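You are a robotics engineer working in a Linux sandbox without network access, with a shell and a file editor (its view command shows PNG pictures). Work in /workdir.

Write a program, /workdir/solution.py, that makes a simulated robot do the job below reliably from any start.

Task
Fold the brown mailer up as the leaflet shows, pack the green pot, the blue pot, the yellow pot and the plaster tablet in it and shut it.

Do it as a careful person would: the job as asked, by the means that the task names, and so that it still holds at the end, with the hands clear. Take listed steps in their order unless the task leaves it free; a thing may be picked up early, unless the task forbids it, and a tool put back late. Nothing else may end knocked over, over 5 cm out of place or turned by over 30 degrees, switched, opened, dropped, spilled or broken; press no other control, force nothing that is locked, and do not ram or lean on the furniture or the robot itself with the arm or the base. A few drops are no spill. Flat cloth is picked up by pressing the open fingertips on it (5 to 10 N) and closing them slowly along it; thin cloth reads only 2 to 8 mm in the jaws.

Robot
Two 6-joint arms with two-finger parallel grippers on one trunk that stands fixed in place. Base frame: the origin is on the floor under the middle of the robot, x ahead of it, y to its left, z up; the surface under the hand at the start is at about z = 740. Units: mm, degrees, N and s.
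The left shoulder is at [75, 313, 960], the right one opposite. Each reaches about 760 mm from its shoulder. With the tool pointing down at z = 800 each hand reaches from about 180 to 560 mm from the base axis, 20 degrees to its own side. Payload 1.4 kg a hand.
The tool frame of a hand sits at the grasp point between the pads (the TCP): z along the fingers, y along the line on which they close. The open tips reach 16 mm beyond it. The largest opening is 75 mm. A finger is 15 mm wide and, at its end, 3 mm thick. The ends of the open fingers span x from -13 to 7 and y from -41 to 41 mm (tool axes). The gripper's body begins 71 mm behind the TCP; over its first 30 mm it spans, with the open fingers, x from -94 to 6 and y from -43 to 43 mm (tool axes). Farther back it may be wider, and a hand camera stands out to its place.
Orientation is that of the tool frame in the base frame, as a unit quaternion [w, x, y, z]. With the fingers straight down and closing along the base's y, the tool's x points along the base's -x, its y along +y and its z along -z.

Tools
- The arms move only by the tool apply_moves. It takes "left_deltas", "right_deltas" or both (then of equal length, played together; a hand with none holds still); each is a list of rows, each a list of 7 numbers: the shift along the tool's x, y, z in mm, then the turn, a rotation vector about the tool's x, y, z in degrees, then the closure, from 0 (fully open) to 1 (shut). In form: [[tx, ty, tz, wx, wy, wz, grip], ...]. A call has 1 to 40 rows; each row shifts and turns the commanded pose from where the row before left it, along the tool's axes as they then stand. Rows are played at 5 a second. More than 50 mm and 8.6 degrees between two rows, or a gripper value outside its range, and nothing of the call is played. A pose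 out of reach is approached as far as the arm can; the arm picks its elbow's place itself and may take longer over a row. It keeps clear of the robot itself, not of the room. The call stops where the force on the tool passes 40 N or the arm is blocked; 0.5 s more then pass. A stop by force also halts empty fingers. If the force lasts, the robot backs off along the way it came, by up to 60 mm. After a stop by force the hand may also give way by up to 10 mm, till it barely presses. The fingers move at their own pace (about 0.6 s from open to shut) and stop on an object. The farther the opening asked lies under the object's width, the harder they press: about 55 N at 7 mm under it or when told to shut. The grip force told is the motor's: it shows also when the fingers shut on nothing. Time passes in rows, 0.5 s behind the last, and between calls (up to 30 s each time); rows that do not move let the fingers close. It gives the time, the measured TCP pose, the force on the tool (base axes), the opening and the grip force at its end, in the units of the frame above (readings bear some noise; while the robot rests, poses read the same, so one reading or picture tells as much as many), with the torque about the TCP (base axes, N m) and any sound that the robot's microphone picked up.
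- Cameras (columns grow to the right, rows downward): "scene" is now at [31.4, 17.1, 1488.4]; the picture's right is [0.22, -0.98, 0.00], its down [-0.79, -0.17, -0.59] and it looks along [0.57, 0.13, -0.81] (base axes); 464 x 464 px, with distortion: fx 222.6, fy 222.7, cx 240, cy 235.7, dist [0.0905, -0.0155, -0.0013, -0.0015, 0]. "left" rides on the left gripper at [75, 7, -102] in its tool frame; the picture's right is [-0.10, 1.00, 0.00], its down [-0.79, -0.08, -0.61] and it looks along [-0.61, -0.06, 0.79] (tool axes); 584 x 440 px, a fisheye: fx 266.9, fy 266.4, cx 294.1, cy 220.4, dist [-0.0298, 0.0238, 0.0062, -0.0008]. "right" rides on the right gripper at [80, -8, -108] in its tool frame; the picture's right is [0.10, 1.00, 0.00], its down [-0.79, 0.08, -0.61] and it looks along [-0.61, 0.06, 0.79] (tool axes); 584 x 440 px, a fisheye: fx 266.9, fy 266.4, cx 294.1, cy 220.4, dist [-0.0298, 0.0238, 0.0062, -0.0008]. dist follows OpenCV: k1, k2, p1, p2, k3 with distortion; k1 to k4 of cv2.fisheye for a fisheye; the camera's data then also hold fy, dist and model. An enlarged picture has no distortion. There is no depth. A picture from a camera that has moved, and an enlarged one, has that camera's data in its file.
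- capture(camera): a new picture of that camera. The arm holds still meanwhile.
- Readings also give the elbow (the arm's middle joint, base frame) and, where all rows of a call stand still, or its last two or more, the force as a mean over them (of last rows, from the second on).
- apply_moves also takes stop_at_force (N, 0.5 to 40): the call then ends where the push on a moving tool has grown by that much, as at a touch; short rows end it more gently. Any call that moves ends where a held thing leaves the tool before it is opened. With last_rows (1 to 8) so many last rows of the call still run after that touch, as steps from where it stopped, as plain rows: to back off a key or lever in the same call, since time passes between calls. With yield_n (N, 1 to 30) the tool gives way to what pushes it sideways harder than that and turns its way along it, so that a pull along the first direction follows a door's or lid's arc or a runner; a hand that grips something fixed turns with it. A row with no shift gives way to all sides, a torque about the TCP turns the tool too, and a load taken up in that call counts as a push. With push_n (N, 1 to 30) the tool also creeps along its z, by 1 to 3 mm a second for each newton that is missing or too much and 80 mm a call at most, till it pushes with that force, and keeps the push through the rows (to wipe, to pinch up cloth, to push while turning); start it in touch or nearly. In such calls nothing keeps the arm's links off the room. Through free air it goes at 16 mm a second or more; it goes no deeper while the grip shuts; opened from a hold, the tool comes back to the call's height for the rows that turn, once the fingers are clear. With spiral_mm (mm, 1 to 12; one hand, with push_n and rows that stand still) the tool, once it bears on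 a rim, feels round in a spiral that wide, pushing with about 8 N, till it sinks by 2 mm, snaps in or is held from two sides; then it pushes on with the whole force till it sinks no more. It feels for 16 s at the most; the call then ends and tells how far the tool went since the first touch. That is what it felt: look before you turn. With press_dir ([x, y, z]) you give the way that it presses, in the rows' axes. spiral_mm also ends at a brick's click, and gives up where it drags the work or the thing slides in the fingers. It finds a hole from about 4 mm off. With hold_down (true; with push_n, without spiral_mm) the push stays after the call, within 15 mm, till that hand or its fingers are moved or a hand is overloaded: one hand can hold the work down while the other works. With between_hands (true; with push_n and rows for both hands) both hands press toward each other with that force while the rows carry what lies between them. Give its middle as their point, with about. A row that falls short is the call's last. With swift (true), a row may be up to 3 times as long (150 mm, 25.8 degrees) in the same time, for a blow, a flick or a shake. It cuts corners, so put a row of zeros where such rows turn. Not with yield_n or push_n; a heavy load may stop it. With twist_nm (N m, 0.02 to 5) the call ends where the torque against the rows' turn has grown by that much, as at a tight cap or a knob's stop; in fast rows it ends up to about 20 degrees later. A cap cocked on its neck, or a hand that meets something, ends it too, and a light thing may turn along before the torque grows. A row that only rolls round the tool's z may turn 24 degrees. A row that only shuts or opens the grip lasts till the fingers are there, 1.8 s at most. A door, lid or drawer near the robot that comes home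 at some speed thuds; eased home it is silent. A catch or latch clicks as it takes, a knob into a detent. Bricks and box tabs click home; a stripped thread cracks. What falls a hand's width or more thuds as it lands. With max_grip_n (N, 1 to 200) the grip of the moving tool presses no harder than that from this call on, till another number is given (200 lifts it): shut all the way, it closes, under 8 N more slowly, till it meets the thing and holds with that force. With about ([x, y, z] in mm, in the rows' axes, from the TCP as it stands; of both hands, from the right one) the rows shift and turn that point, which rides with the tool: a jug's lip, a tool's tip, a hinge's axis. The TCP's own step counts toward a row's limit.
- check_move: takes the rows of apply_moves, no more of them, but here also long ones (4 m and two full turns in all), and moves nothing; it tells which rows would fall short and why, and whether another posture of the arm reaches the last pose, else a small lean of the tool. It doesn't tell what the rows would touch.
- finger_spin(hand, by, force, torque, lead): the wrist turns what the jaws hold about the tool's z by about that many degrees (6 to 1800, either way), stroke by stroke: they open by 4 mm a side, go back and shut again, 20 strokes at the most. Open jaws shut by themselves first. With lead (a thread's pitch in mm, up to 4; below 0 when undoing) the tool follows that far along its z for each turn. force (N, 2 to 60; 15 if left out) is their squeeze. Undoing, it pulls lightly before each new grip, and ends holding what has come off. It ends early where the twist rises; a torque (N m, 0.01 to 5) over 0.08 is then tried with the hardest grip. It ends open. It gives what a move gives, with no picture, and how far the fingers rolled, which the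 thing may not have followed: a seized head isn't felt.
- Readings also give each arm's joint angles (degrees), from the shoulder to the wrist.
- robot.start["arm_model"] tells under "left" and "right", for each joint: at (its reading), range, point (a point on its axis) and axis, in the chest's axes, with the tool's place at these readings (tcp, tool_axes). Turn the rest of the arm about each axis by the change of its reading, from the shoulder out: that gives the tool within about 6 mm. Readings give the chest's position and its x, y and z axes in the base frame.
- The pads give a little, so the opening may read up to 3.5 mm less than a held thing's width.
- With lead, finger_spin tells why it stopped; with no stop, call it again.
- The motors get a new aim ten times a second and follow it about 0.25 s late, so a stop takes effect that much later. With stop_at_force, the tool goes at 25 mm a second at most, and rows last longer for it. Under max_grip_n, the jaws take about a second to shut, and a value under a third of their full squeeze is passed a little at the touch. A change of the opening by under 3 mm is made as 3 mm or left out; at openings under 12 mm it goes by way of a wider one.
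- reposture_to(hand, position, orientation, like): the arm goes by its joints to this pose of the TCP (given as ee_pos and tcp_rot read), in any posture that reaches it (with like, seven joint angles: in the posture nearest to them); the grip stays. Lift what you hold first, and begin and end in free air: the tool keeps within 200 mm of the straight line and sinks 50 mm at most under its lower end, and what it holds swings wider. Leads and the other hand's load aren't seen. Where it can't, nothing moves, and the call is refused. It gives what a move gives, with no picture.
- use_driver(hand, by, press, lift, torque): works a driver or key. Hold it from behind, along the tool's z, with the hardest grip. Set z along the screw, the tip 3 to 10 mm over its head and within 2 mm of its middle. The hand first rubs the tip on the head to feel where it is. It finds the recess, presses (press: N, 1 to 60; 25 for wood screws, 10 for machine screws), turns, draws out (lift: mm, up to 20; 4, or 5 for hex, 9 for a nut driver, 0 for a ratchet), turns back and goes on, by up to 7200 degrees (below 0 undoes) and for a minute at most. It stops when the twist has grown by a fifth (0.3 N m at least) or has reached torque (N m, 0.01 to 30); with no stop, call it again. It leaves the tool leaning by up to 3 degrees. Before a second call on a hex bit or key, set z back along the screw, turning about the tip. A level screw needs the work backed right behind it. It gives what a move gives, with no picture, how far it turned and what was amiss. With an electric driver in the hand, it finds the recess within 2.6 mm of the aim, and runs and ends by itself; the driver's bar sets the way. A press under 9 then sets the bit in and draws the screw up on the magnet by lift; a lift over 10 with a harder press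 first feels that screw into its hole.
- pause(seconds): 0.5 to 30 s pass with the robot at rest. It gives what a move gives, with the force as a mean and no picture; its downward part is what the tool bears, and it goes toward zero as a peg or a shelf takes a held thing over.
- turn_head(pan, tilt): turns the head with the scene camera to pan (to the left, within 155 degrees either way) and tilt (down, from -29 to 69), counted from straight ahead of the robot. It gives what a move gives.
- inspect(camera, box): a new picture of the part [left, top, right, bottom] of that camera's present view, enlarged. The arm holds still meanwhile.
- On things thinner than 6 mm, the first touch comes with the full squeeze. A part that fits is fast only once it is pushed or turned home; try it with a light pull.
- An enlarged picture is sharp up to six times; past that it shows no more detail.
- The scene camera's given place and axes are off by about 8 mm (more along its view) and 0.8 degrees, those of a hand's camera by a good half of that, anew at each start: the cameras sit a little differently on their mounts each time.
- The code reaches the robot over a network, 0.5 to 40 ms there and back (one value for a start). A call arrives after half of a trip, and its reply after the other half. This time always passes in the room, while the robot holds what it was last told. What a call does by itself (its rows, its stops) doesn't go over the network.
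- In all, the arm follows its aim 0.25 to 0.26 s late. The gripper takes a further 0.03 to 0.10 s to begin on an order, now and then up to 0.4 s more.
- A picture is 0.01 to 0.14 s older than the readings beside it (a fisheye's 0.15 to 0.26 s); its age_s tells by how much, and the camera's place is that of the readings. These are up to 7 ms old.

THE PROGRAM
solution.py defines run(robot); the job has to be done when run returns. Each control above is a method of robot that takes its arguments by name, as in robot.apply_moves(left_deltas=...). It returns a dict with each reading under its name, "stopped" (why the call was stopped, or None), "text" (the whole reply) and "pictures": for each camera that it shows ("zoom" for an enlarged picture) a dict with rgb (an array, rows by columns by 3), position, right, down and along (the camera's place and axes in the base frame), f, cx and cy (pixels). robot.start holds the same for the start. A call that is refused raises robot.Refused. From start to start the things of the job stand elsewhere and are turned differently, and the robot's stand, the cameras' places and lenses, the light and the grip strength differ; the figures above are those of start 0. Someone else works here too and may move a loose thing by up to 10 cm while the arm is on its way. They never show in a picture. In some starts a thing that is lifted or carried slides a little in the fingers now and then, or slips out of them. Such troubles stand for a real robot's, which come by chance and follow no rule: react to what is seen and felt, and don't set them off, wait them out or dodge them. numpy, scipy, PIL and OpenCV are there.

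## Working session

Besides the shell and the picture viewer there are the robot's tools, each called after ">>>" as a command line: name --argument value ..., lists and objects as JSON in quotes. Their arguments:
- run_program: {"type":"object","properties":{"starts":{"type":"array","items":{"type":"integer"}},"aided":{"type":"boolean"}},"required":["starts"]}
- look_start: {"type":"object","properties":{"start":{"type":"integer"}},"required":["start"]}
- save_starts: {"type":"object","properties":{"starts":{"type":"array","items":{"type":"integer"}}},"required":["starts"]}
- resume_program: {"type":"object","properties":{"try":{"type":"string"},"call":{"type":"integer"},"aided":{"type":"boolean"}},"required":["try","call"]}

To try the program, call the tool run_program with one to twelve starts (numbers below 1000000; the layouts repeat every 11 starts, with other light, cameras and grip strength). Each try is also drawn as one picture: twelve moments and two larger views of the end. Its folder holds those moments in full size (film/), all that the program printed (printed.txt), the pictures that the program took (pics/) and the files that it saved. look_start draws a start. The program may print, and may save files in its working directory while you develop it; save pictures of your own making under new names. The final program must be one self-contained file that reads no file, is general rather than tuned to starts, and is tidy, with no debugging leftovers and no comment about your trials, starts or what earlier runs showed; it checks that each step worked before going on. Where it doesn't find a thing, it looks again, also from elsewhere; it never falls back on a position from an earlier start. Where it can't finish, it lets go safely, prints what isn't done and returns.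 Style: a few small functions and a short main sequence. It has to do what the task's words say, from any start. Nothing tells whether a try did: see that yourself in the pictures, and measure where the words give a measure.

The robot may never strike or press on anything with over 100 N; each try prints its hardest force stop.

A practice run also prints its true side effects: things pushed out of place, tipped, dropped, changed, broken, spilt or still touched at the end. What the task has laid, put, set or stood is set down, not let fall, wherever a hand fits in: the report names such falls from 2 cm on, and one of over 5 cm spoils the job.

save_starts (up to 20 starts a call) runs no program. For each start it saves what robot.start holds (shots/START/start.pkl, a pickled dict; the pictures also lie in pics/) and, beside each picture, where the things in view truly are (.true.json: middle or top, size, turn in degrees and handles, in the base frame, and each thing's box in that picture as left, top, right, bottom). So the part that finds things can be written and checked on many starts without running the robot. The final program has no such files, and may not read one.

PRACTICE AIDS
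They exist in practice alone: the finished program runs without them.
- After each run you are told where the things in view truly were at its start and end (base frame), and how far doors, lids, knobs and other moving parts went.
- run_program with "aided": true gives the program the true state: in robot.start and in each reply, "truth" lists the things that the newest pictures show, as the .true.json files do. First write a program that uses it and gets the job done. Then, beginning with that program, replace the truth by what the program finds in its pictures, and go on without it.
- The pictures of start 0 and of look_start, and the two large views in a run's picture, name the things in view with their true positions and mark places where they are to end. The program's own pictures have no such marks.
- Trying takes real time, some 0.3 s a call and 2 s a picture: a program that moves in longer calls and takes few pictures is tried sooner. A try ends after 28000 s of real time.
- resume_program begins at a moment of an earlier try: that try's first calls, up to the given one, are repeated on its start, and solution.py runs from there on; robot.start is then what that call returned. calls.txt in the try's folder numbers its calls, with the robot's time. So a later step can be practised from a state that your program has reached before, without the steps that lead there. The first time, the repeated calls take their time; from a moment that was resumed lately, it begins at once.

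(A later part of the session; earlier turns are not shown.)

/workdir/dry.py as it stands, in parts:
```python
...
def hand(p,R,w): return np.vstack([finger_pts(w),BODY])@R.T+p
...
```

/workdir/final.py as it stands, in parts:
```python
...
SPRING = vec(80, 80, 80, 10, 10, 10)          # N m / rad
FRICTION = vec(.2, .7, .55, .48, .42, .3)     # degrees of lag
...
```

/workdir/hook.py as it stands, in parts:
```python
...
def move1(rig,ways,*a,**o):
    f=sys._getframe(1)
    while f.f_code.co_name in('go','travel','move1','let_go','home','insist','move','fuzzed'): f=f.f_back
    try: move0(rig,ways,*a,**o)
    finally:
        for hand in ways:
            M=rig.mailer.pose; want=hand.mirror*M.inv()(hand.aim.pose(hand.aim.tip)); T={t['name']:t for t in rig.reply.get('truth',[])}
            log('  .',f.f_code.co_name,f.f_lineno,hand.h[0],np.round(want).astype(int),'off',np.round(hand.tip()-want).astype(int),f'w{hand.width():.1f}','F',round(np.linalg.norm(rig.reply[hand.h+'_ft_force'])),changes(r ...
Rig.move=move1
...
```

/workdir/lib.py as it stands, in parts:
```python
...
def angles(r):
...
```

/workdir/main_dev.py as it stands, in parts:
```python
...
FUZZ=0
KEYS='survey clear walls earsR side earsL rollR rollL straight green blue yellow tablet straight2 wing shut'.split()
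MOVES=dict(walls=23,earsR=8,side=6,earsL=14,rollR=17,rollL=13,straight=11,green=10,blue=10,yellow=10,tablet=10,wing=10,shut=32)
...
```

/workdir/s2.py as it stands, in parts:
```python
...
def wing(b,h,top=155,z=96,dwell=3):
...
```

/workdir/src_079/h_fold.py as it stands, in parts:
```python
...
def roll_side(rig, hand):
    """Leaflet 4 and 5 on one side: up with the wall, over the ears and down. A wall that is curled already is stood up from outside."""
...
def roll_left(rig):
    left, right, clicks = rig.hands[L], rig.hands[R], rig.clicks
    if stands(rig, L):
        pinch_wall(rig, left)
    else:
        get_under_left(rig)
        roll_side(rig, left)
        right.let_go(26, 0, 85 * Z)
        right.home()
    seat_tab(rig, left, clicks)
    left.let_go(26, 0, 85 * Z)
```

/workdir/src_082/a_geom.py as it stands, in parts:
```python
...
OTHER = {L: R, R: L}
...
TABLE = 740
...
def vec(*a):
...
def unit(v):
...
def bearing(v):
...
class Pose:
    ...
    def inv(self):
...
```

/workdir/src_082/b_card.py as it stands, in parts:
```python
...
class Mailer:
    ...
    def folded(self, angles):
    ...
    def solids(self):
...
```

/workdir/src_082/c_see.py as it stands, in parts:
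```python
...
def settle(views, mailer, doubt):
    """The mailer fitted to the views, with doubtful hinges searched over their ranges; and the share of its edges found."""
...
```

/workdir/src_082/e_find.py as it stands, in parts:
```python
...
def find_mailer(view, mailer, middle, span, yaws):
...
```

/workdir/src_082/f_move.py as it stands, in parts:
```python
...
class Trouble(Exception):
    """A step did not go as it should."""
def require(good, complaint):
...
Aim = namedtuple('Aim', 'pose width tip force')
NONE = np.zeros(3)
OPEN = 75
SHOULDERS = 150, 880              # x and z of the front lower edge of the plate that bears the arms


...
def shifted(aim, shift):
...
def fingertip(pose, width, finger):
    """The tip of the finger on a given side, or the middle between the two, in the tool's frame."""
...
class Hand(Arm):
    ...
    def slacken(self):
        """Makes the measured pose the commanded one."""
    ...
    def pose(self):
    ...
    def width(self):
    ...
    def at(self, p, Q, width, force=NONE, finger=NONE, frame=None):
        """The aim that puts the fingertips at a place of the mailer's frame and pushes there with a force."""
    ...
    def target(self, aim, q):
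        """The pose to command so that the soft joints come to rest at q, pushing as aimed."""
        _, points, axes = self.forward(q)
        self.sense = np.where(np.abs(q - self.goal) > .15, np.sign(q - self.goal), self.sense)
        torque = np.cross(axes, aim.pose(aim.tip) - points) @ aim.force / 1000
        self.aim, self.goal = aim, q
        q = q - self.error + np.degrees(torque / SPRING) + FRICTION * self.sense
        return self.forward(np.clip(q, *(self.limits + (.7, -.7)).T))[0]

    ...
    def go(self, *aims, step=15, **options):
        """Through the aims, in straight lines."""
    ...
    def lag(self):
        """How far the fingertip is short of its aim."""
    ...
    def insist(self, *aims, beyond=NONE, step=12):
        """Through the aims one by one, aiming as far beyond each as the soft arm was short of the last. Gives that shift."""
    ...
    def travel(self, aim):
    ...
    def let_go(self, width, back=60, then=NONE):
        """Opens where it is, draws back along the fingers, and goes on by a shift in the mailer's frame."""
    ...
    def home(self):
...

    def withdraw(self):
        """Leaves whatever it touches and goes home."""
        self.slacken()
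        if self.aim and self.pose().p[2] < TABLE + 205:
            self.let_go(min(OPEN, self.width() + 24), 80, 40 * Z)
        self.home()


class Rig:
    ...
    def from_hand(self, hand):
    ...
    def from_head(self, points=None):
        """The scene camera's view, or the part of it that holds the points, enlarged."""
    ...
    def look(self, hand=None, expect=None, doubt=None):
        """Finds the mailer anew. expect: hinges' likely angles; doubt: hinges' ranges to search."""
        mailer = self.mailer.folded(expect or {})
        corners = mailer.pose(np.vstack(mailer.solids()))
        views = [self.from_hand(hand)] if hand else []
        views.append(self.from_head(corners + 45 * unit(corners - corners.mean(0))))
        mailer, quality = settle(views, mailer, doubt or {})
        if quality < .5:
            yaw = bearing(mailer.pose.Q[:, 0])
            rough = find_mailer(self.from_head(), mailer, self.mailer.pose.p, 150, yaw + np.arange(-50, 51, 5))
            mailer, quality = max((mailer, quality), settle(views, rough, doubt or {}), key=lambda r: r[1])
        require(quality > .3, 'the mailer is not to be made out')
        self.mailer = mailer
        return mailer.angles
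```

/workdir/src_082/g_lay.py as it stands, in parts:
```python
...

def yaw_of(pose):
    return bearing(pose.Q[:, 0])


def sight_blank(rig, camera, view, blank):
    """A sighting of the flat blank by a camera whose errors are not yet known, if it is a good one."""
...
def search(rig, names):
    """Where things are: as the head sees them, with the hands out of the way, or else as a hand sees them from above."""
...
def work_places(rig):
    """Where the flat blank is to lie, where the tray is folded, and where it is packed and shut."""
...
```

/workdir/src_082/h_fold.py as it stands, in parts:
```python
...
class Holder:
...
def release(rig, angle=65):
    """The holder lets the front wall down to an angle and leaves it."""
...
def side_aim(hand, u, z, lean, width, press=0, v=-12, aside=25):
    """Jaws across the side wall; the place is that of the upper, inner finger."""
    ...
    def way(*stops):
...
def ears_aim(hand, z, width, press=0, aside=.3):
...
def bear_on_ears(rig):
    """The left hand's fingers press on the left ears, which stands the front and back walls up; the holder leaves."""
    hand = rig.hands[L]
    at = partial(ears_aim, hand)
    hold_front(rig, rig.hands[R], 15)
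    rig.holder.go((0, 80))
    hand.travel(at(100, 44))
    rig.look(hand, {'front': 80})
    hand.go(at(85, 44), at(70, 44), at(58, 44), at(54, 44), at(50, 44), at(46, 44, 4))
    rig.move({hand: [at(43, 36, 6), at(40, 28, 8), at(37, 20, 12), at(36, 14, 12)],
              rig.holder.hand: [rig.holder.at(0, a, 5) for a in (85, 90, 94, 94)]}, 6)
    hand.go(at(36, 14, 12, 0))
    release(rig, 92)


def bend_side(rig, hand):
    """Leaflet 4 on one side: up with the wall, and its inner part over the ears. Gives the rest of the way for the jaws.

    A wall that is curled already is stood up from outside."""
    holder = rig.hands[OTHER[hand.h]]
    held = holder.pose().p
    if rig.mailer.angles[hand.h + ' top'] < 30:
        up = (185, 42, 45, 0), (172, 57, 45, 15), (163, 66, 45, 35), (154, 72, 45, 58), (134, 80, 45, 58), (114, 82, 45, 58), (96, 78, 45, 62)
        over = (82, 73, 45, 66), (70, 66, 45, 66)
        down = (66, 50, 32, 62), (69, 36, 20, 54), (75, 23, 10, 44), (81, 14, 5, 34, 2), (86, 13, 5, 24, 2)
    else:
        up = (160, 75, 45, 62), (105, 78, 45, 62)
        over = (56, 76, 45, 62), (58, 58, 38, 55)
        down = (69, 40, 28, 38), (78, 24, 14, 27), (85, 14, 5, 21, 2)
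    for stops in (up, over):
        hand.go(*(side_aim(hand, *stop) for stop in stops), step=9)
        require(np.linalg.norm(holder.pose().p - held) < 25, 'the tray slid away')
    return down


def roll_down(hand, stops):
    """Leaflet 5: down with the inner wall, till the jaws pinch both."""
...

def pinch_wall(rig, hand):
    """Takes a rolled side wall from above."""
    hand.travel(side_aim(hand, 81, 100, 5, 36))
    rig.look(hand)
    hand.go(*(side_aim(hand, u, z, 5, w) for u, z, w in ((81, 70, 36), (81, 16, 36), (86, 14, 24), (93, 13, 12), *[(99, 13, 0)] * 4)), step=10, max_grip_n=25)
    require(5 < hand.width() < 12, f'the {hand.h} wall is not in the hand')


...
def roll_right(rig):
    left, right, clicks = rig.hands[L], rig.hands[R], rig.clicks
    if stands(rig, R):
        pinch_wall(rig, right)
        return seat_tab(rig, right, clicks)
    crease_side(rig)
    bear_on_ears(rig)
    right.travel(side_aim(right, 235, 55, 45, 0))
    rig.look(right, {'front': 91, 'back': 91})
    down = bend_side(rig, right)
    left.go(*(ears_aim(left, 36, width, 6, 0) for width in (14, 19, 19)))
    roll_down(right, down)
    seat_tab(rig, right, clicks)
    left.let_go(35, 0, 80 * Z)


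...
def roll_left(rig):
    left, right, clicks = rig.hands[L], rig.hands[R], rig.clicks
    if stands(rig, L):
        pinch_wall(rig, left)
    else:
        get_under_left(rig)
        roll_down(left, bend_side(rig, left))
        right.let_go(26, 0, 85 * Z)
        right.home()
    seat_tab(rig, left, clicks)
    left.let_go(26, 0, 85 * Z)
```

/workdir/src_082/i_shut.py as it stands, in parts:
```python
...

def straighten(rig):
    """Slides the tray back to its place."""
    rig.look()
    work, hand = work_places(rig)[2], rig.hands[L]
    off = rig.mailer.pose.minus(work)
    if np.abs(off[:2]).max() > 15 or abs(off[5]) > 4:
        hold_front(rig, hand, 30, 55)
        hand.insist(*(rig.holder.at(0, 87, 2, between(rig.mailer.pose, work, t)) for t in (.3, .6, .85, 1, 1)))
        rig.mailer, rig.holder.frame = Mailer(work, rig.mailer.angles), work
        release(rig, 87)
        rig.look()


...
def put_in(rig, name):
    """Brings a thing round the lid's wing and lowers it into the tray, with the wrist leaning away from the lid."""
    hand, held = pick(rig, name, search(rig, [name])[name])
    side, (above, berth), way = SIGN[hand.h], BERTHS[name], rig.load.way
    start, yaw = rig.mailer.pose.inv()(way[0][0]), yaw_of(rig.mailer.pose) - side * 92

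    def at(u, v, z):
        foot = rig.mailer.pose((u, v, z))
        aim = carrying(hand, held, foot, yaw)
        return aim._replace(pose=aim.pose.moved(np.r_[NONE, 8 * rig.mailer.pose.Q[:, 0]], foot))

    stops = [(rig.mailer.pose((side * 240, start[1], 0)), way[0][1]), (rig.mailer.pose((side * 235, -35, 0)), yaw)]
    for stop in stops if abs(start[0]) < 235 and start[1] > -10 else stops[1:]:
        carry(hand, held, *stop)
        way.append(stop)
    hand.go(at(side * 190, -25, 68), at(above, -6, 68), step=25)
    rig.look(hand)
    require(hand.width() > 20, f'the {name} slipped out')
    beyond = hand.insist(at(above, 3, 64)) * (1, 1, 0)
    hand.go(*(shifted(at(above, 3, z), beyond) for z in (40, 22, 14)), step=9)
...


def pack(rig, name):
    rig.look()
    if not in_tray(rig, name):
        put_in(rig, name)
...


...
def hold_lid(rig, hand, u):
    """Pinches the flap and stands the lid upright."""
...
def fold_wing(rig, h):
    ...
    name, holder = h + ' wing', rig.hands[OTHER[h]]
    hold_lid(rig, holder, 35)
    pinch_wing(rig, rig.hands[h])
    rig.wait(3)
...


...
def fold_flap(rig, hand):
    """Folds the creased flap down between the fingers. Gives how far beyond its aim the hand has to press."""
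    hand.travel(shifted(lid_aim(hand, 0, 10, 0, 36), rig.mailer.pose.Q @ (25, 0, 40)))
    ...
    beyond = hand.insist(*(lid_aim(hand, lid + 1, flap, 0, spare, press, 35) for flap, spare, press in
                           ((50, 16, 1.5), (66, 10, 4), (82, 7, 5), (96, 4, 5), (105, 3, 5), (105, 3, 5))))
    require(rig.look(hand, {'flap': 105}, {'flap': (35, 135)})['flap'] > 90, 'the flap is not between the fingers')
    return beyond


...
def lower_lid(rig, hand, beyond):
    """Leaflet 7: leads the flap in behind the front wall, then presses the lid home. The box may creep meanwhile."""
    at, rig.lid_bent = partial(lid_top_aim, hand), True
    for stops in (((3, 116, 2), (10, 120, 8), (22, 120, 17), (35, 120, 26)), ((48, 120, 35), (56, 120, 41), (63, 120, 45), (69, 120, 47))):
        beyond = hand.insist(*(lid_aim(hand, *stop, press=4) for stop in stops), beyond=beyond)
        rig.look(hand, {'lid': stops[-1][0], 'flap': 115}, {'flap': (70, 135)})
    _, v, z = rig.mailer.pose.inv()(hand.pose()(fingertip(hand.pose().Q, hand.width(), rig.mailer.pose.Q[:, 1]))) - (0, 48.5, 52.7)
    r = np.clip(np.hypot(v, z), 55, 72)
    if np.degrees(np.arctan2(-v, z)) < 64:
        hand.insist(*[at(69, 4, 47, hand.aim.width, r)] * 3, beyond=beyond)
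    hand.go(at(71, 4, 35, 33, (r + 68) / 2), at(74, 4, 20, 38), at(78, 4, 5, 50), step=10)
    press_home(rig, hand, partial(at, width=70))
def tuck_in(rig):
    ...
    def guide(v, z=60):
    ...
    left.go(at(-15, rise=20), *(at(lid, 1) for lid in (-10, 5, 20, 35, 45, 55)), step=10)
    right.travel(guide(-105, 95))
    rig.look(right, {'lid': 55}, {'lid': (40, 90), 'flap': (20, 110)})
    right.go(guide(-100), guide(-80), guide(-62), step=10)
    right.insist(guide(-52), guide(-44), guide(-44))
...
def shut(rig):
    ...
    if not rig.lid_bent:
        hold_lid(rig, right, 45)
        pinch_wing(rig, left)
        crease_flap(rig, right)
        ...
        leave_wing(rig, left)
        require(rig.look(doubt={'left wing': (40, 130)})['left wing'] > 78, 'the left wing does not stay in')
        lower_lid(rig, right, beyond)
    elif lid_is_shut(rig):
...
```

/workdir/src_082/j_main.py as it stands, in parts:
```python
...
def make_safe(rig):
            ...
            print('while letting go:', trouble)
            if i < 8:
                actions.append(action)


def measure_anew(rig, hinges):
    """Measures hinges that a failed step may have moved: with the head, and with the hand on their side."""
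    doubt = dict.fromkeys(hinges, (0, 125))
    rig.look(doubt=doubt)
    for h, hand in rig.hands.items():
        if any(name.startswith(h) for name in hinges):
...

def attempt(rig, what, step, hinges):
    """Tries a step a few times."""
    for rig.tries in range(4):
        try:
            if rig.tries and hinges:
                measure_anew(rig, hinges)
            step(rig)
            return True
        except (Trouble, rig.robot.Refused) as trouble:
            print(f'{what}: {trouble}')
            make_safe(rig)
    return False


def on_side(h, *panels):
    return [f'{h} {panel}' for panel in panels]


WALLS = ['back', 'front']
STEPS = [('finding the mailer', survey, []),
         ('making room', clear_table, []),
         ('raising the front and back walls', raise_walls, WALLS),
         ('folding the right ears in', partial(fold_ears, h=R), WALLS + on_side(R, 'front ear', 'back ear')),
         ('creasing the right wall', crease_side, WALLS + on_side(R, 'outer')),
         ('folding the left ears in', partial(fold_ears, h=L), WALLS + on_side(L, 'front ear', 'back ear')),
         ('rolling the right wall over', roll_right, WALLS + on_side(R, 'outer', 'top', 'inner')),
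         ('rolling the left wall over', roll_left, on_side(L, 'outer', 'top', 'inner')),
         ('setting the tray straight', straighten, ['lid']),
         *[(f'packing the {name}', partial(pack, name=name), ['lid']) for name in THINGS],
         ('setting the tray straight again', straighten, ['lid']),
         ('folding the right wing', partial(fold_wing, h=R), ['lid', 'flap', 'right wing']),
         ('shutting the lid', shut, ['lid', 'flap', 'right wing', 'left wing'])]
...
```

```bash
cd /workdir; python3 lg.py 082 all rollR rollL "bend_side" | cut -c1-100 | head -20; python3 - <<'EOF'
def sub(f,a,b):
    s=open(f).read(); assert s.count(a)==1,(f,a,s.count(a)); open(f,'w').write(s.replace(a,b))
# B stops
sub('src/f_move.py','''                row = re.search(r'row (\\d+).*left the tool', stop)
                require(row and again and not self.load and all(hand.aim.width > 10 or hand.width() > 5 for hand in ways), stop)
''','''                row = re.search(r'row (\\d+) \\((left|right).*left the tool', stop)
                require(row and again and not self.load and self.hands[row[2]].width() > 1, stop)
''')
sub('src/f_move.py','''    def withdraw(self):
        """Leaves whatever it touches and goes home."""
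        self.slacken()
        if self.aim and self.pose().p[2] < TABLE + 205:
            self.let_go(min(OPEN, self.width() + 24), 80, 40 * Z)
        self.home()
''','''    def withdraw(self, back=80):
        """Leaves whatever it touches, along the fingers and upwards, and goes home."""
        self.slacken()
        self.aim = Aim(self.pose(), self.width(), vec(1, 0, 16), NONE)
        if self.pose().p[2] < TABLE + 205:
            self.let_go(min(OPEN, self.width() + 24), back, vec(0, 40 - back / 2, 120 - back))
        self.home()
''')
sub('src/j_main.py','''            if i < 8:
                actions.append(action)
''','''            if i < 8:
                actions += [partial(hand.withdraw, i % 2 * 80) for hand in (first, second)]
''')
# C cap
sub('src/f_move.py','''        torque = np.cross(axes, aim.pose(aim.tip) - points) @ aim.force / 1000
        self.aim, self.goal = aim, q
        q = q - self.error + np.degrees(torque / SPRING) + FRICTION * self.sense
''','''        levers = np.cross(axes, aim.pose(aim.tip) - points)
        give = levers @ aim.force / 1000 / SPRING
        self.aim, self.goal = aim, q
        q = q - self.error + np.degrees(give) / max(1, np.linalg.norm(give @ levers) / MOST_GIVE) + FRICTION * self.sense
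''')
sub('src/f_move.py','''OPEN = 75
''','''OPEN = 75
MOST_GIVE = 140                   # a command farther beyond the work counts as a blocked arm
''')
s=open('src/f_move.py').read()
i=s.index("        mailer = self.mailer.folded(expect or {})")
s=s[:i]+'''        def settled(start):
            corners = start.pose(np.vstack(start.solids()))
            return settle([*views, self.from_head(corners + 45 * unit(corners - corners.mean(0)))], start, doubt or {})

        expected, views = self.mailer.folded(expect or {}), [self.from_hand(hand)] if hand else []
        mailer, quality = settled(expected)
        if quality < .5:
            rough = find_mailer(self.from_head(), expected, expected.pose.p, 200, yaw_of(expected.pose) + np.arange(-50, 51, 5))
            mailer, quality = max((mailer, quality), settled(rough), key=lambda r: r[1])
        require(quality > .3, 'the mailer is not to be made out')
        self.mailer = mailer
        return mailer.angles
'''
open('src/f_move.py','w').write(s)
sub('src/g_lay.py','''def yaw_of(pose):
    return bearing(pose.Q[:, 0])


''','')
open('src/a_geom.py','a').write('''

def yaw_of(pose):
    return bearing(pose.Q[:, 0])
''')
sub('src/j_main.py','''    rig.look(doubt=doubt)
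''','''    rig.look(expect={name: min(rig.mailer.angles[name], rest) for name, rest in WALLS.items() if name in hinges}, doubt=doubt)
''')
sub('src/j_main.py',"WALLS = ['back', 'front']\n","WALLS = {'back': 68, 'front': 46}     # as they spring back\n")
s=open('src/j_main.py').read()
s=s.replace("raise_walls, WALLS)","raise_walls, [*WALLS])").replace("WALLS + on_side(R, 'front ear', 'back ear')","[*WALLS, 'right front ear', 'right back ear']").replace("WALLS + on_side(R, 'outer'))","[*WALLS, 'right outer'])").replace("WALLS + on_side(L, 'front ear', 'back ear')","[*WALLS, 'left front ear', 'left back ear']").replace("WALLS + on_side(R, 'outer', 'top', 'inner')","[*WALLS, 'right outer', 'right top', 'right inner']").replace("on_side(L, 'outer', 'top', 'inner')","['left outer', 'left top', 'left inner']")
s=s.replace('''def on_side(h, *panels):
    return [f'{h} {panel}' for panel in panels]


''','').replace("         ('setting the tray straight', straighten, ['lid']),\n","").replace("         ('setting the tray straight again', straighten, ['lid']),\n","")
open('src/j_main.py','w').write(s)
# A roll, F holder
s=open('src/h_fold.py').read()
i,j=s.index("def bend_side("),s.index("def pinch_wall(")
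s=s[:i]+'''def roll_side(rig, hand, bear=lambda press: None):
    """Leaflet 4 and 5 on one side: up with the wall, over the ears and down. A wall that is curled already is stood up from outside.

    bear sets the other hand's press: a hard one keeps the tray from sliding, but leans the lid into the wall's way."""
    holder = rig.hands[OTHER[hand.h]]
    held = holder.pose().p
    if rig.mailer.angles[hand.h + ' top'] < 30:
        up = (185, 42, 45, 0), (172, 57, 45, 15), (163, 66, 45, 35), (154, 72, 45, 58), (134, 80, 45, 58), (114, 82, 45, 58)
        over = (96, 78, 45, 62), (82, 73, 45, 66), (70, 66, 45, 66)
        down = (66, 50, 32, 62), (69, 36, 20, 54), (75, 23, 10, 44), (81, 14, 5, 34, 2), (86, 13, 5, 24, 2)
    else:
        up = (160, 75, 45, 62), (105, 78, 45, 62)
        over = (56, 76, 45, 62), (58, 58, 38, 55)
        down = (69, 40, 28, 38), (78, 24, 14, 27), (85, 14, 5, 21, 2)
    for stops, press in ((up, 6), (over, 11), (down, 6)):
        bear(press)
        hand.go(*(side_aim(hand, *stop) for stop in stops), step=9)
        require(np.linalg.norm(hand.lag()) < 22 and np.linalg.norm(holder.pose().p - held) < 25, f'the {hand.h} wall does not roll')
    hand.go(*[side_aim(hand, 98, 13, 3, 0)] * 8, step=8, max_grip_n=25)


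'''+s[j:]
open('src/h_fold.py','w').write(s)
sub('src/h_fold.py','''    rig.look(right, {'front': 91, 'back': 91})
    down = bend_side(rig, right)
    left.go(*(ears_aim(left, 36, width, 6, 0) for width in (14, 19, 19)))
    roll_down(right, down)
''','''    rig.look(right, {'front': 88, 'back': 87})
    roll_side(rig, right, lambda press: left.go(ears_aim(left, 36, 19, press, 0)))
''')
sub('src/h_fold.py',"        roll_down(left, bend_side(rig, left))\n","        roll_side(rig, left)\n")
sub('src/h_fold.py',"(85, 90, 94, 94)","(85, 89, 91, 91)")
sub('src/h_fold.py','''    release(rig, 92)
''','''    release(rig, 90)
    hand.go(at(36, 14, 6, 0), at(36, 19, 6, 0), at(36, 19, 6, 0))
''')
# D
sub('src/i_shut.py','''    work, hand = work_places(rig)[2], rig.hands[L]
''','''    work, hand = work_places(rig)[2], rig.hands[L if rig.mailer.pose.p[1] > -100 else R]
''')
sub('src/i_shut.py',"hand.go(at(side * 190, -25, 68), at(above, -6, 68), step=25)","hand.go(at(side * 190, -25, 84), at(above, -6, 84), step=25)")
sub('src/i_shut.py','''    """Brings a thing round the lid's wing and lowers it into the tray, with the wrist leaning away from the lid."""''',
'''    """Brings a thing round the lid's wing and lowers it into the tray, with the wrist leaning away from the lid.

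    It passes over the wall with room to spare, as it may have slid down between the fingers."""''')
sub('src/i_shut.py',"hand.insist(at(above, 3, 64))","hand.insist(at(above, 3, 70))")
sub('src/i_shut.py','''def pack(rig, name):
    rig.look()
''','''def pack(rig, name):
    straighten(rig)
''')
sub('src/i_shut.py','''    hold_lid(rig, holder, 35)
''','''    straighten(rig)
    hold_lid(rig, holder, 35)
''')
# E
sub('src/i_shut.py','''                           ((50, 16, 1.5), (66, 10, 4), (82, 7, 5), (96, 4, 5), (105, 3, 5), (105, 3, 5))))
    require(rig.look(hand, {'flap': 105}, {'flap': (35, 135)})['flap'] > 90, 'the flap is not between the fingers')
    return beyond
''','''                           ((50, 16, 1.5), (66, 10, 4), (80, 7, 5), (90, 4, 5), (94, 3, 5))))
    for _ in range(5):
        short = 103 - rig.look(hand, {'flap': 100}, {'flap': (35, 135)})['flap']
        if abs(short) < 7:
            return beyond
        require(short < 35, 'the flap is not between the fingers')
        hand.go(shifted(hand.aim, -.45 * short * Z), step=5)
    raise Trouble('the flap does not follow the finger')
''')
sub('src/i_shut.py','''    """Folds the creased flap down between the fingers. Gives how far beyond its aim the hand has to press."""''',
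'''    """Folds the creased flap down between the fingers, but not so far that it traps the wing.

    Gives how far beyond its aim the hand has to press."""''')
sub('src/i_shut.py','''    _, v, z = rig.mailer.pose.inv()(hand.pose()(fingertip(hand.pose().Q, hand.width(), rig.mailer.pose.Q[:, 1]))) - (0, 48.5, 52.7)
    r = np.clip(np.hypot(v, z), 55, 72)
    if np.degrees(np.arctan2(-v, z)) < 64:
        hand.insist(*[at(69, 4, 47, hand.aim.width, r)] * 3, beyond=beyond)
''','''    lid, r = felt()
    if lid < 64:
        hand.insist(*[at(69, 4, 47, hand.aim.width, r)] * 3, beyond=beyond)
        require(felt()[0] > 58, 'the lid does not come down')
''')
sub('src/i_shut.py','''    at, rig.lid_bent = partial(lid_top_aim, hand), True
''','''    def felt():
        """The lid's angle as the rear finger tells it, and how far out that finger is."""
        _, v, z = rig.mailer.pose.inv()(hand.pose()(fingertip(hand.pose().Q, hand.width(), rig.mailer.pose.Q[:, 1]))) - (0, 48.5, 52.7)
        return np.degrees(np.arctan2(-v, z)), np.clip(np.hypot(v, z), 55, 72)

    at, rig.lid_bent = partial(lid_top_aim, hand), True
''')
sub('src/i_shut.py','''        hold_lid(rig, right, 45)
''','''        if rig.tries:
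            straighten(rig)
        hold_lid(rig, right, 45)
''')
sub('src/i_shut.py','''        require(rig.look(doubt={'left wing': (40, 130)})['left wing'] > 78, 'the left wing does not stay in')
''','''        require(78 < rig.look(left, doubt={'left wing': (40, 160)})['left wing'] < 135, 'the left wing does not stand right')
''')
sub('src/i_shut.py','''    right.travel(guide(-105, 95))''','''    right.travel(guide(-100, 95))''')
sub('src/i_shut.py','''right.go(guide(-100), guide(-80), guide(-62), step=10)''','''right.go(guide(-90), guide(-62), step=10)''')
s=open('main_dev.py').read().replace(' straight green',' green').replace(' straight2',''); open('main_dev.py','w').write(s)
s=open('hook.py').read().replace("in('bend_side','roll_down')","in('roll_side',)").replace("'move','fuzzed')","'move','fuzzed','<lambda>')"); open('hook.py','w').write(s)
EOF
sh dryall.sh "400 25 0 0 0" "490 -45 0 0 0"; python3 build.py; sed -n 22,36p src/j_main.py
```

```text
# 082_start33
187@375 . bend_side 249 l [96 -12 78] off [6 3 -2] w61.4 F 5 Lfe99 Lbe97 Lout91 Lin5 idle [102 -12 1
188@377 . bend_side 249 l [70 -12 66] off [5 5 1] w66.6 F 5 Ltop62 Lin9 idle [102 -12 17]
# 082_start34
204@405 . bend_side 249 l [96 -12 78] off [6 0 -3] w61.4 F 7 Lfe99 Lbe99 Lout91 Ltop11 idle [100 -8 
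205@406 . bend_side 249 l [70 -12 66] off [4 4 1] w66.3 F 5 Ltop59 Lin10 idle [100 -8 11]
# 082_start35
178@357 . bend_side 249 l [96 -12 78] off [5 4 -2] w61.7 F 5 Lfe99 Lbe99 Lout91 idle [101 -10 15]
179@359 . bend_side 249 l [70 -12 66] off [3 4 1] w65.7 F 4 Ltop62 Lin9 idle [101 -10 15]
# 082_start36
309@562 . bend_side 249 l [96 -12 78] off [6 0 -1] w62.4 F 5 Lbe99 Lout91 Lin6 idle [102 -12 17]
310@564 . bend_side 249 l [70 -12 66] off [4 4 3] w66.4 F 4 Ltop64 Lin9 idle [102 -12 17]
# 082_start37
# 082_start38
# 082_start39
# 082_start40
265@487 . bend_side 249 l [96 -12 78] off [4 2 1] w61.5 F 8 Lbe99 Lout91 Ltop11 idle [102 -12 16]
266@488 . bend_side 249 l [70 -12 66] off [2 3 3] w65.5 F 6 Ltop62 Lin9 idle [102 -11 17]
# 082_start41
196@396 . bend_side 249 l [96 -12 78] off [5 3 -2] w62.4 F 4 Lfe99 Lbe99 Lout91 Lin5 idle [104 -11 2
cmd 400.0 25.0 [0.0, 0.0, 0.0] calls 194 time 452
phys 400.0 25.0 [0.0, 0.0, 0.0] calls 194 time 424
cmd 490.0 -45.0 [0.0, 0.0, 0.0] calls 196 time 448
phys 490.0 -45.0 [0.0, 0.0, 0.0] calls 196 time 419
1786 lines

def make_safe(rig):
    """Sets down what the hands hold and takes them clear."""
    first, second = sorted(rig.hands.values(), key=lambda hand: any(user and user.hand is hand for user in (rig.holder, rig.load)))
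    actions = [first.withdraw, partial(put_back, rig), partial(lower_mailer, rig), second.withdraw]
    for i, action in enumerate(actions):
        try:
            action()
        except (Trouble, rig.robot.Refused) as trouble:
            print('while letting go:', trouble)
            if i < 8:
                actions += [partial(hand.withdraw, i % 2 * 80) for hand in (first, second)]


def measure_anew(rig, hinges):
```

```bash
cd /workdir; python3 - <<'EOF'
s=open('src/j_main.py').read()
i,j=s.index("def make_safe("),s.index("def measure_anew(")
s=s[:i]+'''def succeeds(rig, what, action):
    try:
        action()
        return True
    except (Trouble, rig.robot.Refused) as trouble:
        print(f'{what}: {trouble}')
        return False


def make_safe(rig):
    """Sets down what the hands hold and takes them clear; if that fails, by a steeper way."""
    first, second = sorted(rig.hands.values(), key=lambda hand: any(user and user.hand is hand for user in (rig.holder, rig.load)))
    for back in (80, 0, 40):
        actions = partial(first.withdraw, back), partial(put_back, rig), partial(lower_mailer, rig), partial(second.withdraw, back)
        if all([succeeds(rig, 'letting go', action) for action in actions]):
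            return


'''+s[j:]
i,j=s.index("def attempt("),s.index("WALLS = ")
s=s[:i]+'''def attempt(rig, what, step, hinges):
    """Tries a step a few times."""
    def once():
        if rig.tries and hinges:
            measure_anew(rig, hinges)
        step(rig)

    for rig.tries in range(4):
        if succeeds(rig, what, once):
            return True
        make_safe(rig)
    return False


'''+s[j:]
open('src/j_main.py','w').write(s)
EOF
python3 build.py; cp main_dev.py solution.py; cp -r src src_083
```

```text
1791 lines
```

>>> run_program --starts '[35,37,38,39,41,43,44,45,47,51,53]' --aided true

```text
start 35: the program ran to its end; ended at 915 s after 462 calls; force stops 0; side effects: none; picture: runs/083_start35/film.png
truly, at the start (base frame, mm): brown mailer middle [436.0, 67.0, 741.0], turned -69.0 degrees; green pot middle [342.0, 322.0, 754.0], turned -88.0 degrees; brown mailer inside top [439.0, 69.0, 743.0], turned -69.0 degrees; blue pot middle [583.0, 288.0, 754.0], turned -149.0 degrees; yellow pot middle [532.0, -232.0, 754.0], turned 127.0 degrees; plaster tablet middle [340.0, -190.0, 750.0], turned 94.0 degrees; brown mailer left inner wall middle [369.0, 241.0, 741.0], turned to 0.0 degrees (shut 90.0, open 0.0); brown mailer left wall top middle [379.0, 214.0, 741.0], turned to 0.0 degrees (shut 90.0, open 0.0); brown mailer left outer wall middle [389.0, 187.0, 741.0], turned to -0.0 degrees (shut 90.0, open 0.0); brown mailer left front ear middle [324.0, 154.0, 741.0], turned to -0.0 degrees (shut 90.0, open 0.0); brown mailer left back ear middle [460.0, 206.0, 741.0], turned to 0.0 degrees (shut 90.0, open 0.0); brown mailer left lid wing middle [534.0, 223.0, 741.0], turned to 0.0 degrees (shut 90.0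, open 0.0); brown mailer front wall middle [366.0, 40.0, 741.0], turned to 0.0 degrees (shut 90.0, open 0.0); brown mailer back wall middle [505.0, 94.0, 741.0], turned to -0.0 degrees (shut 90.0, open 0.0); tall blue weir middle [500.0, -400.0, 784.0], turned -90.0 degrees; brown mailer lid middle [573.0, 120.0, 741.0], turned to -0.0 degrees (shut 90.0, open 0.0)
truly, at the end (base frame, mm): brown mailer middle [416.0, 57.0, 741.0], turned -68.0 degrees; green pot middle [441.0, -4.0, 757.0], turned -149.0 degrees; brown mailer inside top [419.0, 58.0, 743.0], turned -68.0 degrees; blue pot middle [428.0, 33.0, 757.0], turned 149.0 degrees; yellow pot middle [411.0, 66.0, 757.0], turned -132.0 degrees; plaster tablet middle [397.0, 107.0, 753.0], turned -158.0 degrees; tall blue weir middle [500.0, -400.0, 784.0], turned -90.0 degrees; middle yellow weir middle [500.0, -440.0, 779.0], turned -90.0 degrees; low green weir middle [500.0, -360.0, 774.0], turned -90.0 degrees; trap lid middle [388.0, -595.0, 753.0], turned -90.0 degrees; brown mailer left wall top middle [378.0, 149.0, 793.0], turned to 81.4 degrees (shut 90.0, open 0.0); brown mailer left lid wing middle [381.0, 139.0, 807.0], turned to 99.5 degrees (shut 90.0, open 0.0); brown mailer left outer wall middle [377.0, 153.0, 767.0], turned to 89.5 degrees (shut 90.0, open 0.0); brown mailer left inner wall middle [379.0, 146.0, 769.0], turned to 97.7 degrees (shut 90.0, open 0.0); brown mailer left front ear middle [352.0, 139.0, 765.0], turned to 89.4 degrees (shut 90.0, open 0.0); trap tank middle [570.0, -608.0, 792.0], turned -90.0 degrees
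truly, parts that move: brown mailer left inner wall turns from 90 (shut) to 0 (open) degrees: 0 at the start, 0 to 108.2 on the way, 97.7 at the end; brown mailer left wall top turns from 90 (shut) to 0 (open) degrees: 0 at the start, 0 to 98.1 on the way, 81.4 at the end; brown mailer left outer wall turns from 90 (shut) to 0 (open) degrees: -0 at the start, -2 to 90.8 on the way, 89.5 at the end; brown mailer left front ear turns from 90 (shut) to 0 (open) degrees: -0 at the start, -0 to 172 on the way, 89.4 at the end; brown mailer left back ear turns from 90 (shut) to 0 (open) degrees: 0 at the start, -5.6 to 172 on the way, 89.4 at the end; brown mailer left lid wing turns from 90 (shut) to 0 (open) degrees: 0 at the start, -0.3 to 168.1 on the way, 99.5 at the end; brown mailer front wall turns from 90 (shut) to 0 (open) degrees: 0 at the start, 0 to 91.5 on the way, 90.8 at the end; brown mailer back wall turns from 90 (shut) to 0 (open) degrees: -0 at the start, -0 to 140.1 on the way, 91.1 at the end
last shut fails shut shut shut

start 37: the program ran to its end; ended at 692 s after 394 calls; force stops 0; side effects: none; picture: runs/083_start37/film.png
truly, at the start (base frame, mm): brown mailer middle [490.0, 81.0, 741.0], turned -116.0 degrees; green pot middle [663.0, 235.0, 754.0], turned -34.0 degrees; brown mailer inside top [494.0, 79.0, 743.0], turned -116.0 degrees; blue pot middle [499.0, 378.0, 754.0], turned 138.0 degrees; yellow pot middle [496.0, -135.0, 754.0], turned -46.0 degrees; plaster tablet middle [512.0, -250.0, 750.0], turned 88.0 degrees; brown mailer right inner wall middle [407.0, -85.0, 741.0], turned to 0.0 degrees (shut 90.0, open 0.0); brown mailer right wall top middle [420.0, -60.0, 741.0], turned to 0.0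 degrees (shut 90.0, open 0.0); brown mailer right front ear middle [371.0, 6.0, 741.0], turned to -0.0 degrees (shut 90.0, open 0.0); brown mailer right outer wall middle [433.0, -34.0, 741.0], turned to -0.0 degrees (shut 90.0, open 0.0); brown mailer right back ear middle [502.0, -60.0, 741.0], turned to 0.0 degrees (shut 90.0, open 0.0); brown mailer front wall middle [424.0, 114.0, 741.0], turned to 0.0 degrees (shut 90.0, open 0.0); brown mailer left front ear middle [479.0, 222.0, 741.0], turned to -0.0 degrees (shut 90.0, open 0.0); brown mailer right lid wing middle [573.0, -83.0, 741.0], turned to 0.0 degrees (shut 90.0, open 0.0); brown mailer left outer wall middle [548.0, 197.0, 741.0], turned to -0.0 degrees (shut 90.0, open 0.0); brown mailer left wall top middle [560.0, 223.0, 741.0], turned to 0.0 degrees (shut 90.0, open 0.0)
truly, at the end (base frame, mm): brown mailer middle [432.0, 40.0, 741.0], turned -91.0 degrees; brown mailer inside top [436.0, 40.0, 743.0], turned -91.0 degrees; yellow pot middle [432.0, 57.0, 757.0], turned 21.0 degrees; plaster tablet middle [435.0, 92.0, 753.0], turned -180.0 degrees; trap lid middle [488.0, -545.0, 753.0], turned -90.0 degrees; brown mailer left wall top middle [433.0, 140.0, 793.0], turned to 81.8 degrees (shut 90.0, open 0.0); middle yellow weir middle [600.0, -390.0, 779.0], turned -90.0 degrees; tall blue weir middle [600.0, -350.0, 784.0], turned -90.0 degrees; brown mailer left outer wall middle [433.0, 143.0, 767.0], turned to 89.5 degrees (shut 90.0, open 0.0); brown mailer left inner wall middle [433.0, 136.0, 769.0], turned to 97.3 degrees (shut 90.0, open 0.0); brown mailer left lid wing middle [434.0, 129.0, 772.0], turned to 98.0 degrees (shut 90.0, open 0.0); low green weir middle [600.0, -310.0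, 774.0], turned -90.0 degrees; brown mailer right wall top middle [431.0, -61.0, 793.0], turned to 86.5 degrees (shut 90.0, open 0.0); brown mailer right front ear middle [402.0, -60.0, 766.0], turned to 89.4 degrees (shut 90.0, open 0.0); brown mailer right outer wall middle [431.0, -64.0, 767.0], turned to 89.4 degrees (shut 90.0, open 0.0); brown mailer right inner wall middle [431.0, -57.0, 768.0], turned to 92.7 degrees (shut 90.0, open 0.0)
truly, parts that move: brown mailer right inner wall turns from 90 (shut) to 0 (open) degrees: 0 at the start, 0 to 101.6 on the way, 92.7 at the end; brown mailer right wall top turns from 90 (shut) to 0 (open) degrees: 0 at the start, 0 to 98.1 on the way, 86.5 at the end; brown mailer right front ear turns from 90 (shut) to 0 (open) degrees: -0 at the start, -0.7 to 172 on the way, 89.4 at the end; brown mailer right outer wall turns from 90 (shut) to 0 (open) degrees: -0 at the start, -0 to 90.8 on the way, 89.4 at the end; brown mailer right back ear turns from 90 (shut) to 0 (open) degrees: 0 at the start, 0 to 172 on the way, 89.4 at the end; brown mailer front wall turns from 90 (shut) to 0 (open) degrees: 0 at the start, 0 to 90.3 on the way, 89 at the end; brown mailer left front ear turns from 90 (shut) to 0 (open) degrees: -0 at the start, -0 to 172 on the way, 89.4 at the end; brown mailer right lid wing turns from 90 (shut) to 0 (open) degrees: 0 at the start, 0 to 168 on the way, 96.8 at the end
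all done
last shut fails

start 38: the program ran to its end; ended at 677 s after 386 calls; force stops 0; side effects: none; picture: runs/083_start38/film.png
truly, at the start (base frame, mm): brown mailer middle [441.0, -25.0, 741.0], turned -90.0 degrees; green pot middle [515.0, 218.0, 754.0], turned 84.0 degrees; brown mailer inside top [445.0, -25.0, 743.0], turned -90.0 degrees; blue pot middle [615.0, 246.0, 754.0], turned -45.0 degrees; yellow pot middle [630.0, -264.0, 754.0], turned -81.0 degrees; plaster tablet middle [435.0, -302.0, 750.0], turned -66.0 degrees; trap lid middle [438.0, -645.0, 753.0], turned -90.0 degrees; tall blue weir middle [550.0, -450.0, 784.0], turned -90.0 degrees; middle yellow weir middle [550.0, -490.0, 779.0], turned -90.0 degrees; low green weir middle [550.0, -410.0, 774.0], turned -90.0 degrees; brown mailer right inner wall middle [440.0, -211.0, 741.0], turned to 0.0 degrees (shut 90.0, open 0.0); brown mailer left inner wall middle [441.0, 160.0, 741.0], turned to 0.0 degrees (shut 90.0, open 0.0); brown mailer right wall top middle [440.0, -183.0, 741.0], turned to 0.0 degrees (shut 90.0, open 0.0); brown mailer right front ear middle [367.0, -146.0, 741.0], turned to -0.0 degrees (shut 90.0, open 0.0); brown mailer left wall top middle [441.0, 132.0, 741.0], turned to 0.0 degrees (shut 90.0, open 0.0); brown mailer right outer wall middle [441.0, -154.0, 741.0], turned to -0.0 degrees (shut 90.0, open 0.0)
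truly, at the end (base frame, mm): brown mailer middle [389.0, -3.0, 741.0], turned -91.0 degrees; brown mailer inside top [393.0, -3.0, 743.0], turned -91.0 degrees; yellow pot middle [392.0, 8.0, 757.0], turned 4.0 degrees; plaster tablet middle [392.0, 43.0, 753.0], turned -2.0 degrees; low green weir middle [550.0, -410.0, 774.0], turned -90.0 degrees; tall blue weir middle [550.0, -450.0, 784.0], turned -90.0 degrees; middle yellow weir middle [550.0, -490.0, 779.0], turned -90.0 degrees; brown mailer right wall top middle [388.0, -103.0, 793.0], turned to 87.4 degrees (shut 90.0, open 0.0); brown mailer right front ear middle [360.0, -103.0, 766.0], turned to 89.4 degrees (shut 90.0, open 0.0); brown mailer right outer wall middle [388.0, -107.0, 767.0], turned to 89.4 degrees (shut 90.0, open 0.0); brown mailer right inner wall middle [388.0, -99.0, 768.0], turned to 91.8 degrees (shut 90.0, open 0.0); brown mailer right lid wing middle [389.0, -95.0, 772.0], turned to 90.7 degrees (shut 90.0, open 0.0); trap lid middle [438.0, -645.0, 753.0], turned -90.0 degrees; brown mailer left wall top middle [391.0, 97.0, 793.0], turned to 79.8 degrees (shut 90.0, open 0.0); brown mailer left outer wall middle [391.0, 100.0, 767.0], turned to 89.5 degrees (shut 90.0, open 0.0); brown mailer left inner wall middle [391.0, 93.0, 769.0], turned to 99.3 degrees (shut 90.0, open 0.0)
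truly, parts that move: brown mailer right inner wall turns from 90 (shut) to 0 (open) degrees: 0 at the start, 0 to 103.3 on the way, 91.8 at the end; brown mailer left inner wall turns from 90 (shut) to 0 (open) degrees: 0 at the start, 0 to 109.6 on the way, 99.3 at the end; brown mailer right wall top turns from 90 (shut) to 0 (open) degrees: 0 at the start, 0 to 97.9 on the way, 87.4 at the end; brown mailer right front ear turns from 90 (shut) to 0 (open) degrees: -0 at the start, -0.7 to 172 on the way, 89.4 at the end; brown mailer left wall top turns from 90 (shut) to 0 (open) degrees: 0 at the start, 0 to 98.1 on the way, 79.8 at the end; brown mailer right outer wall turns from 90 (shut) to 0 (open) degrees: -0 at the start, -0 to 90.8 on the way, 89.4 at the end; brown mailer left front ear turns from 90 (shut) to 0 (open) degrees: -0 at the start, -0 to 172 on the way, 89.4 at the end; brown mailer left outer wall turns from 90 (shut) to 0 (open) degrees: -0 at the start, -1.7 to 90.8 on the way, 89.5 at the end
all done
last shut fails

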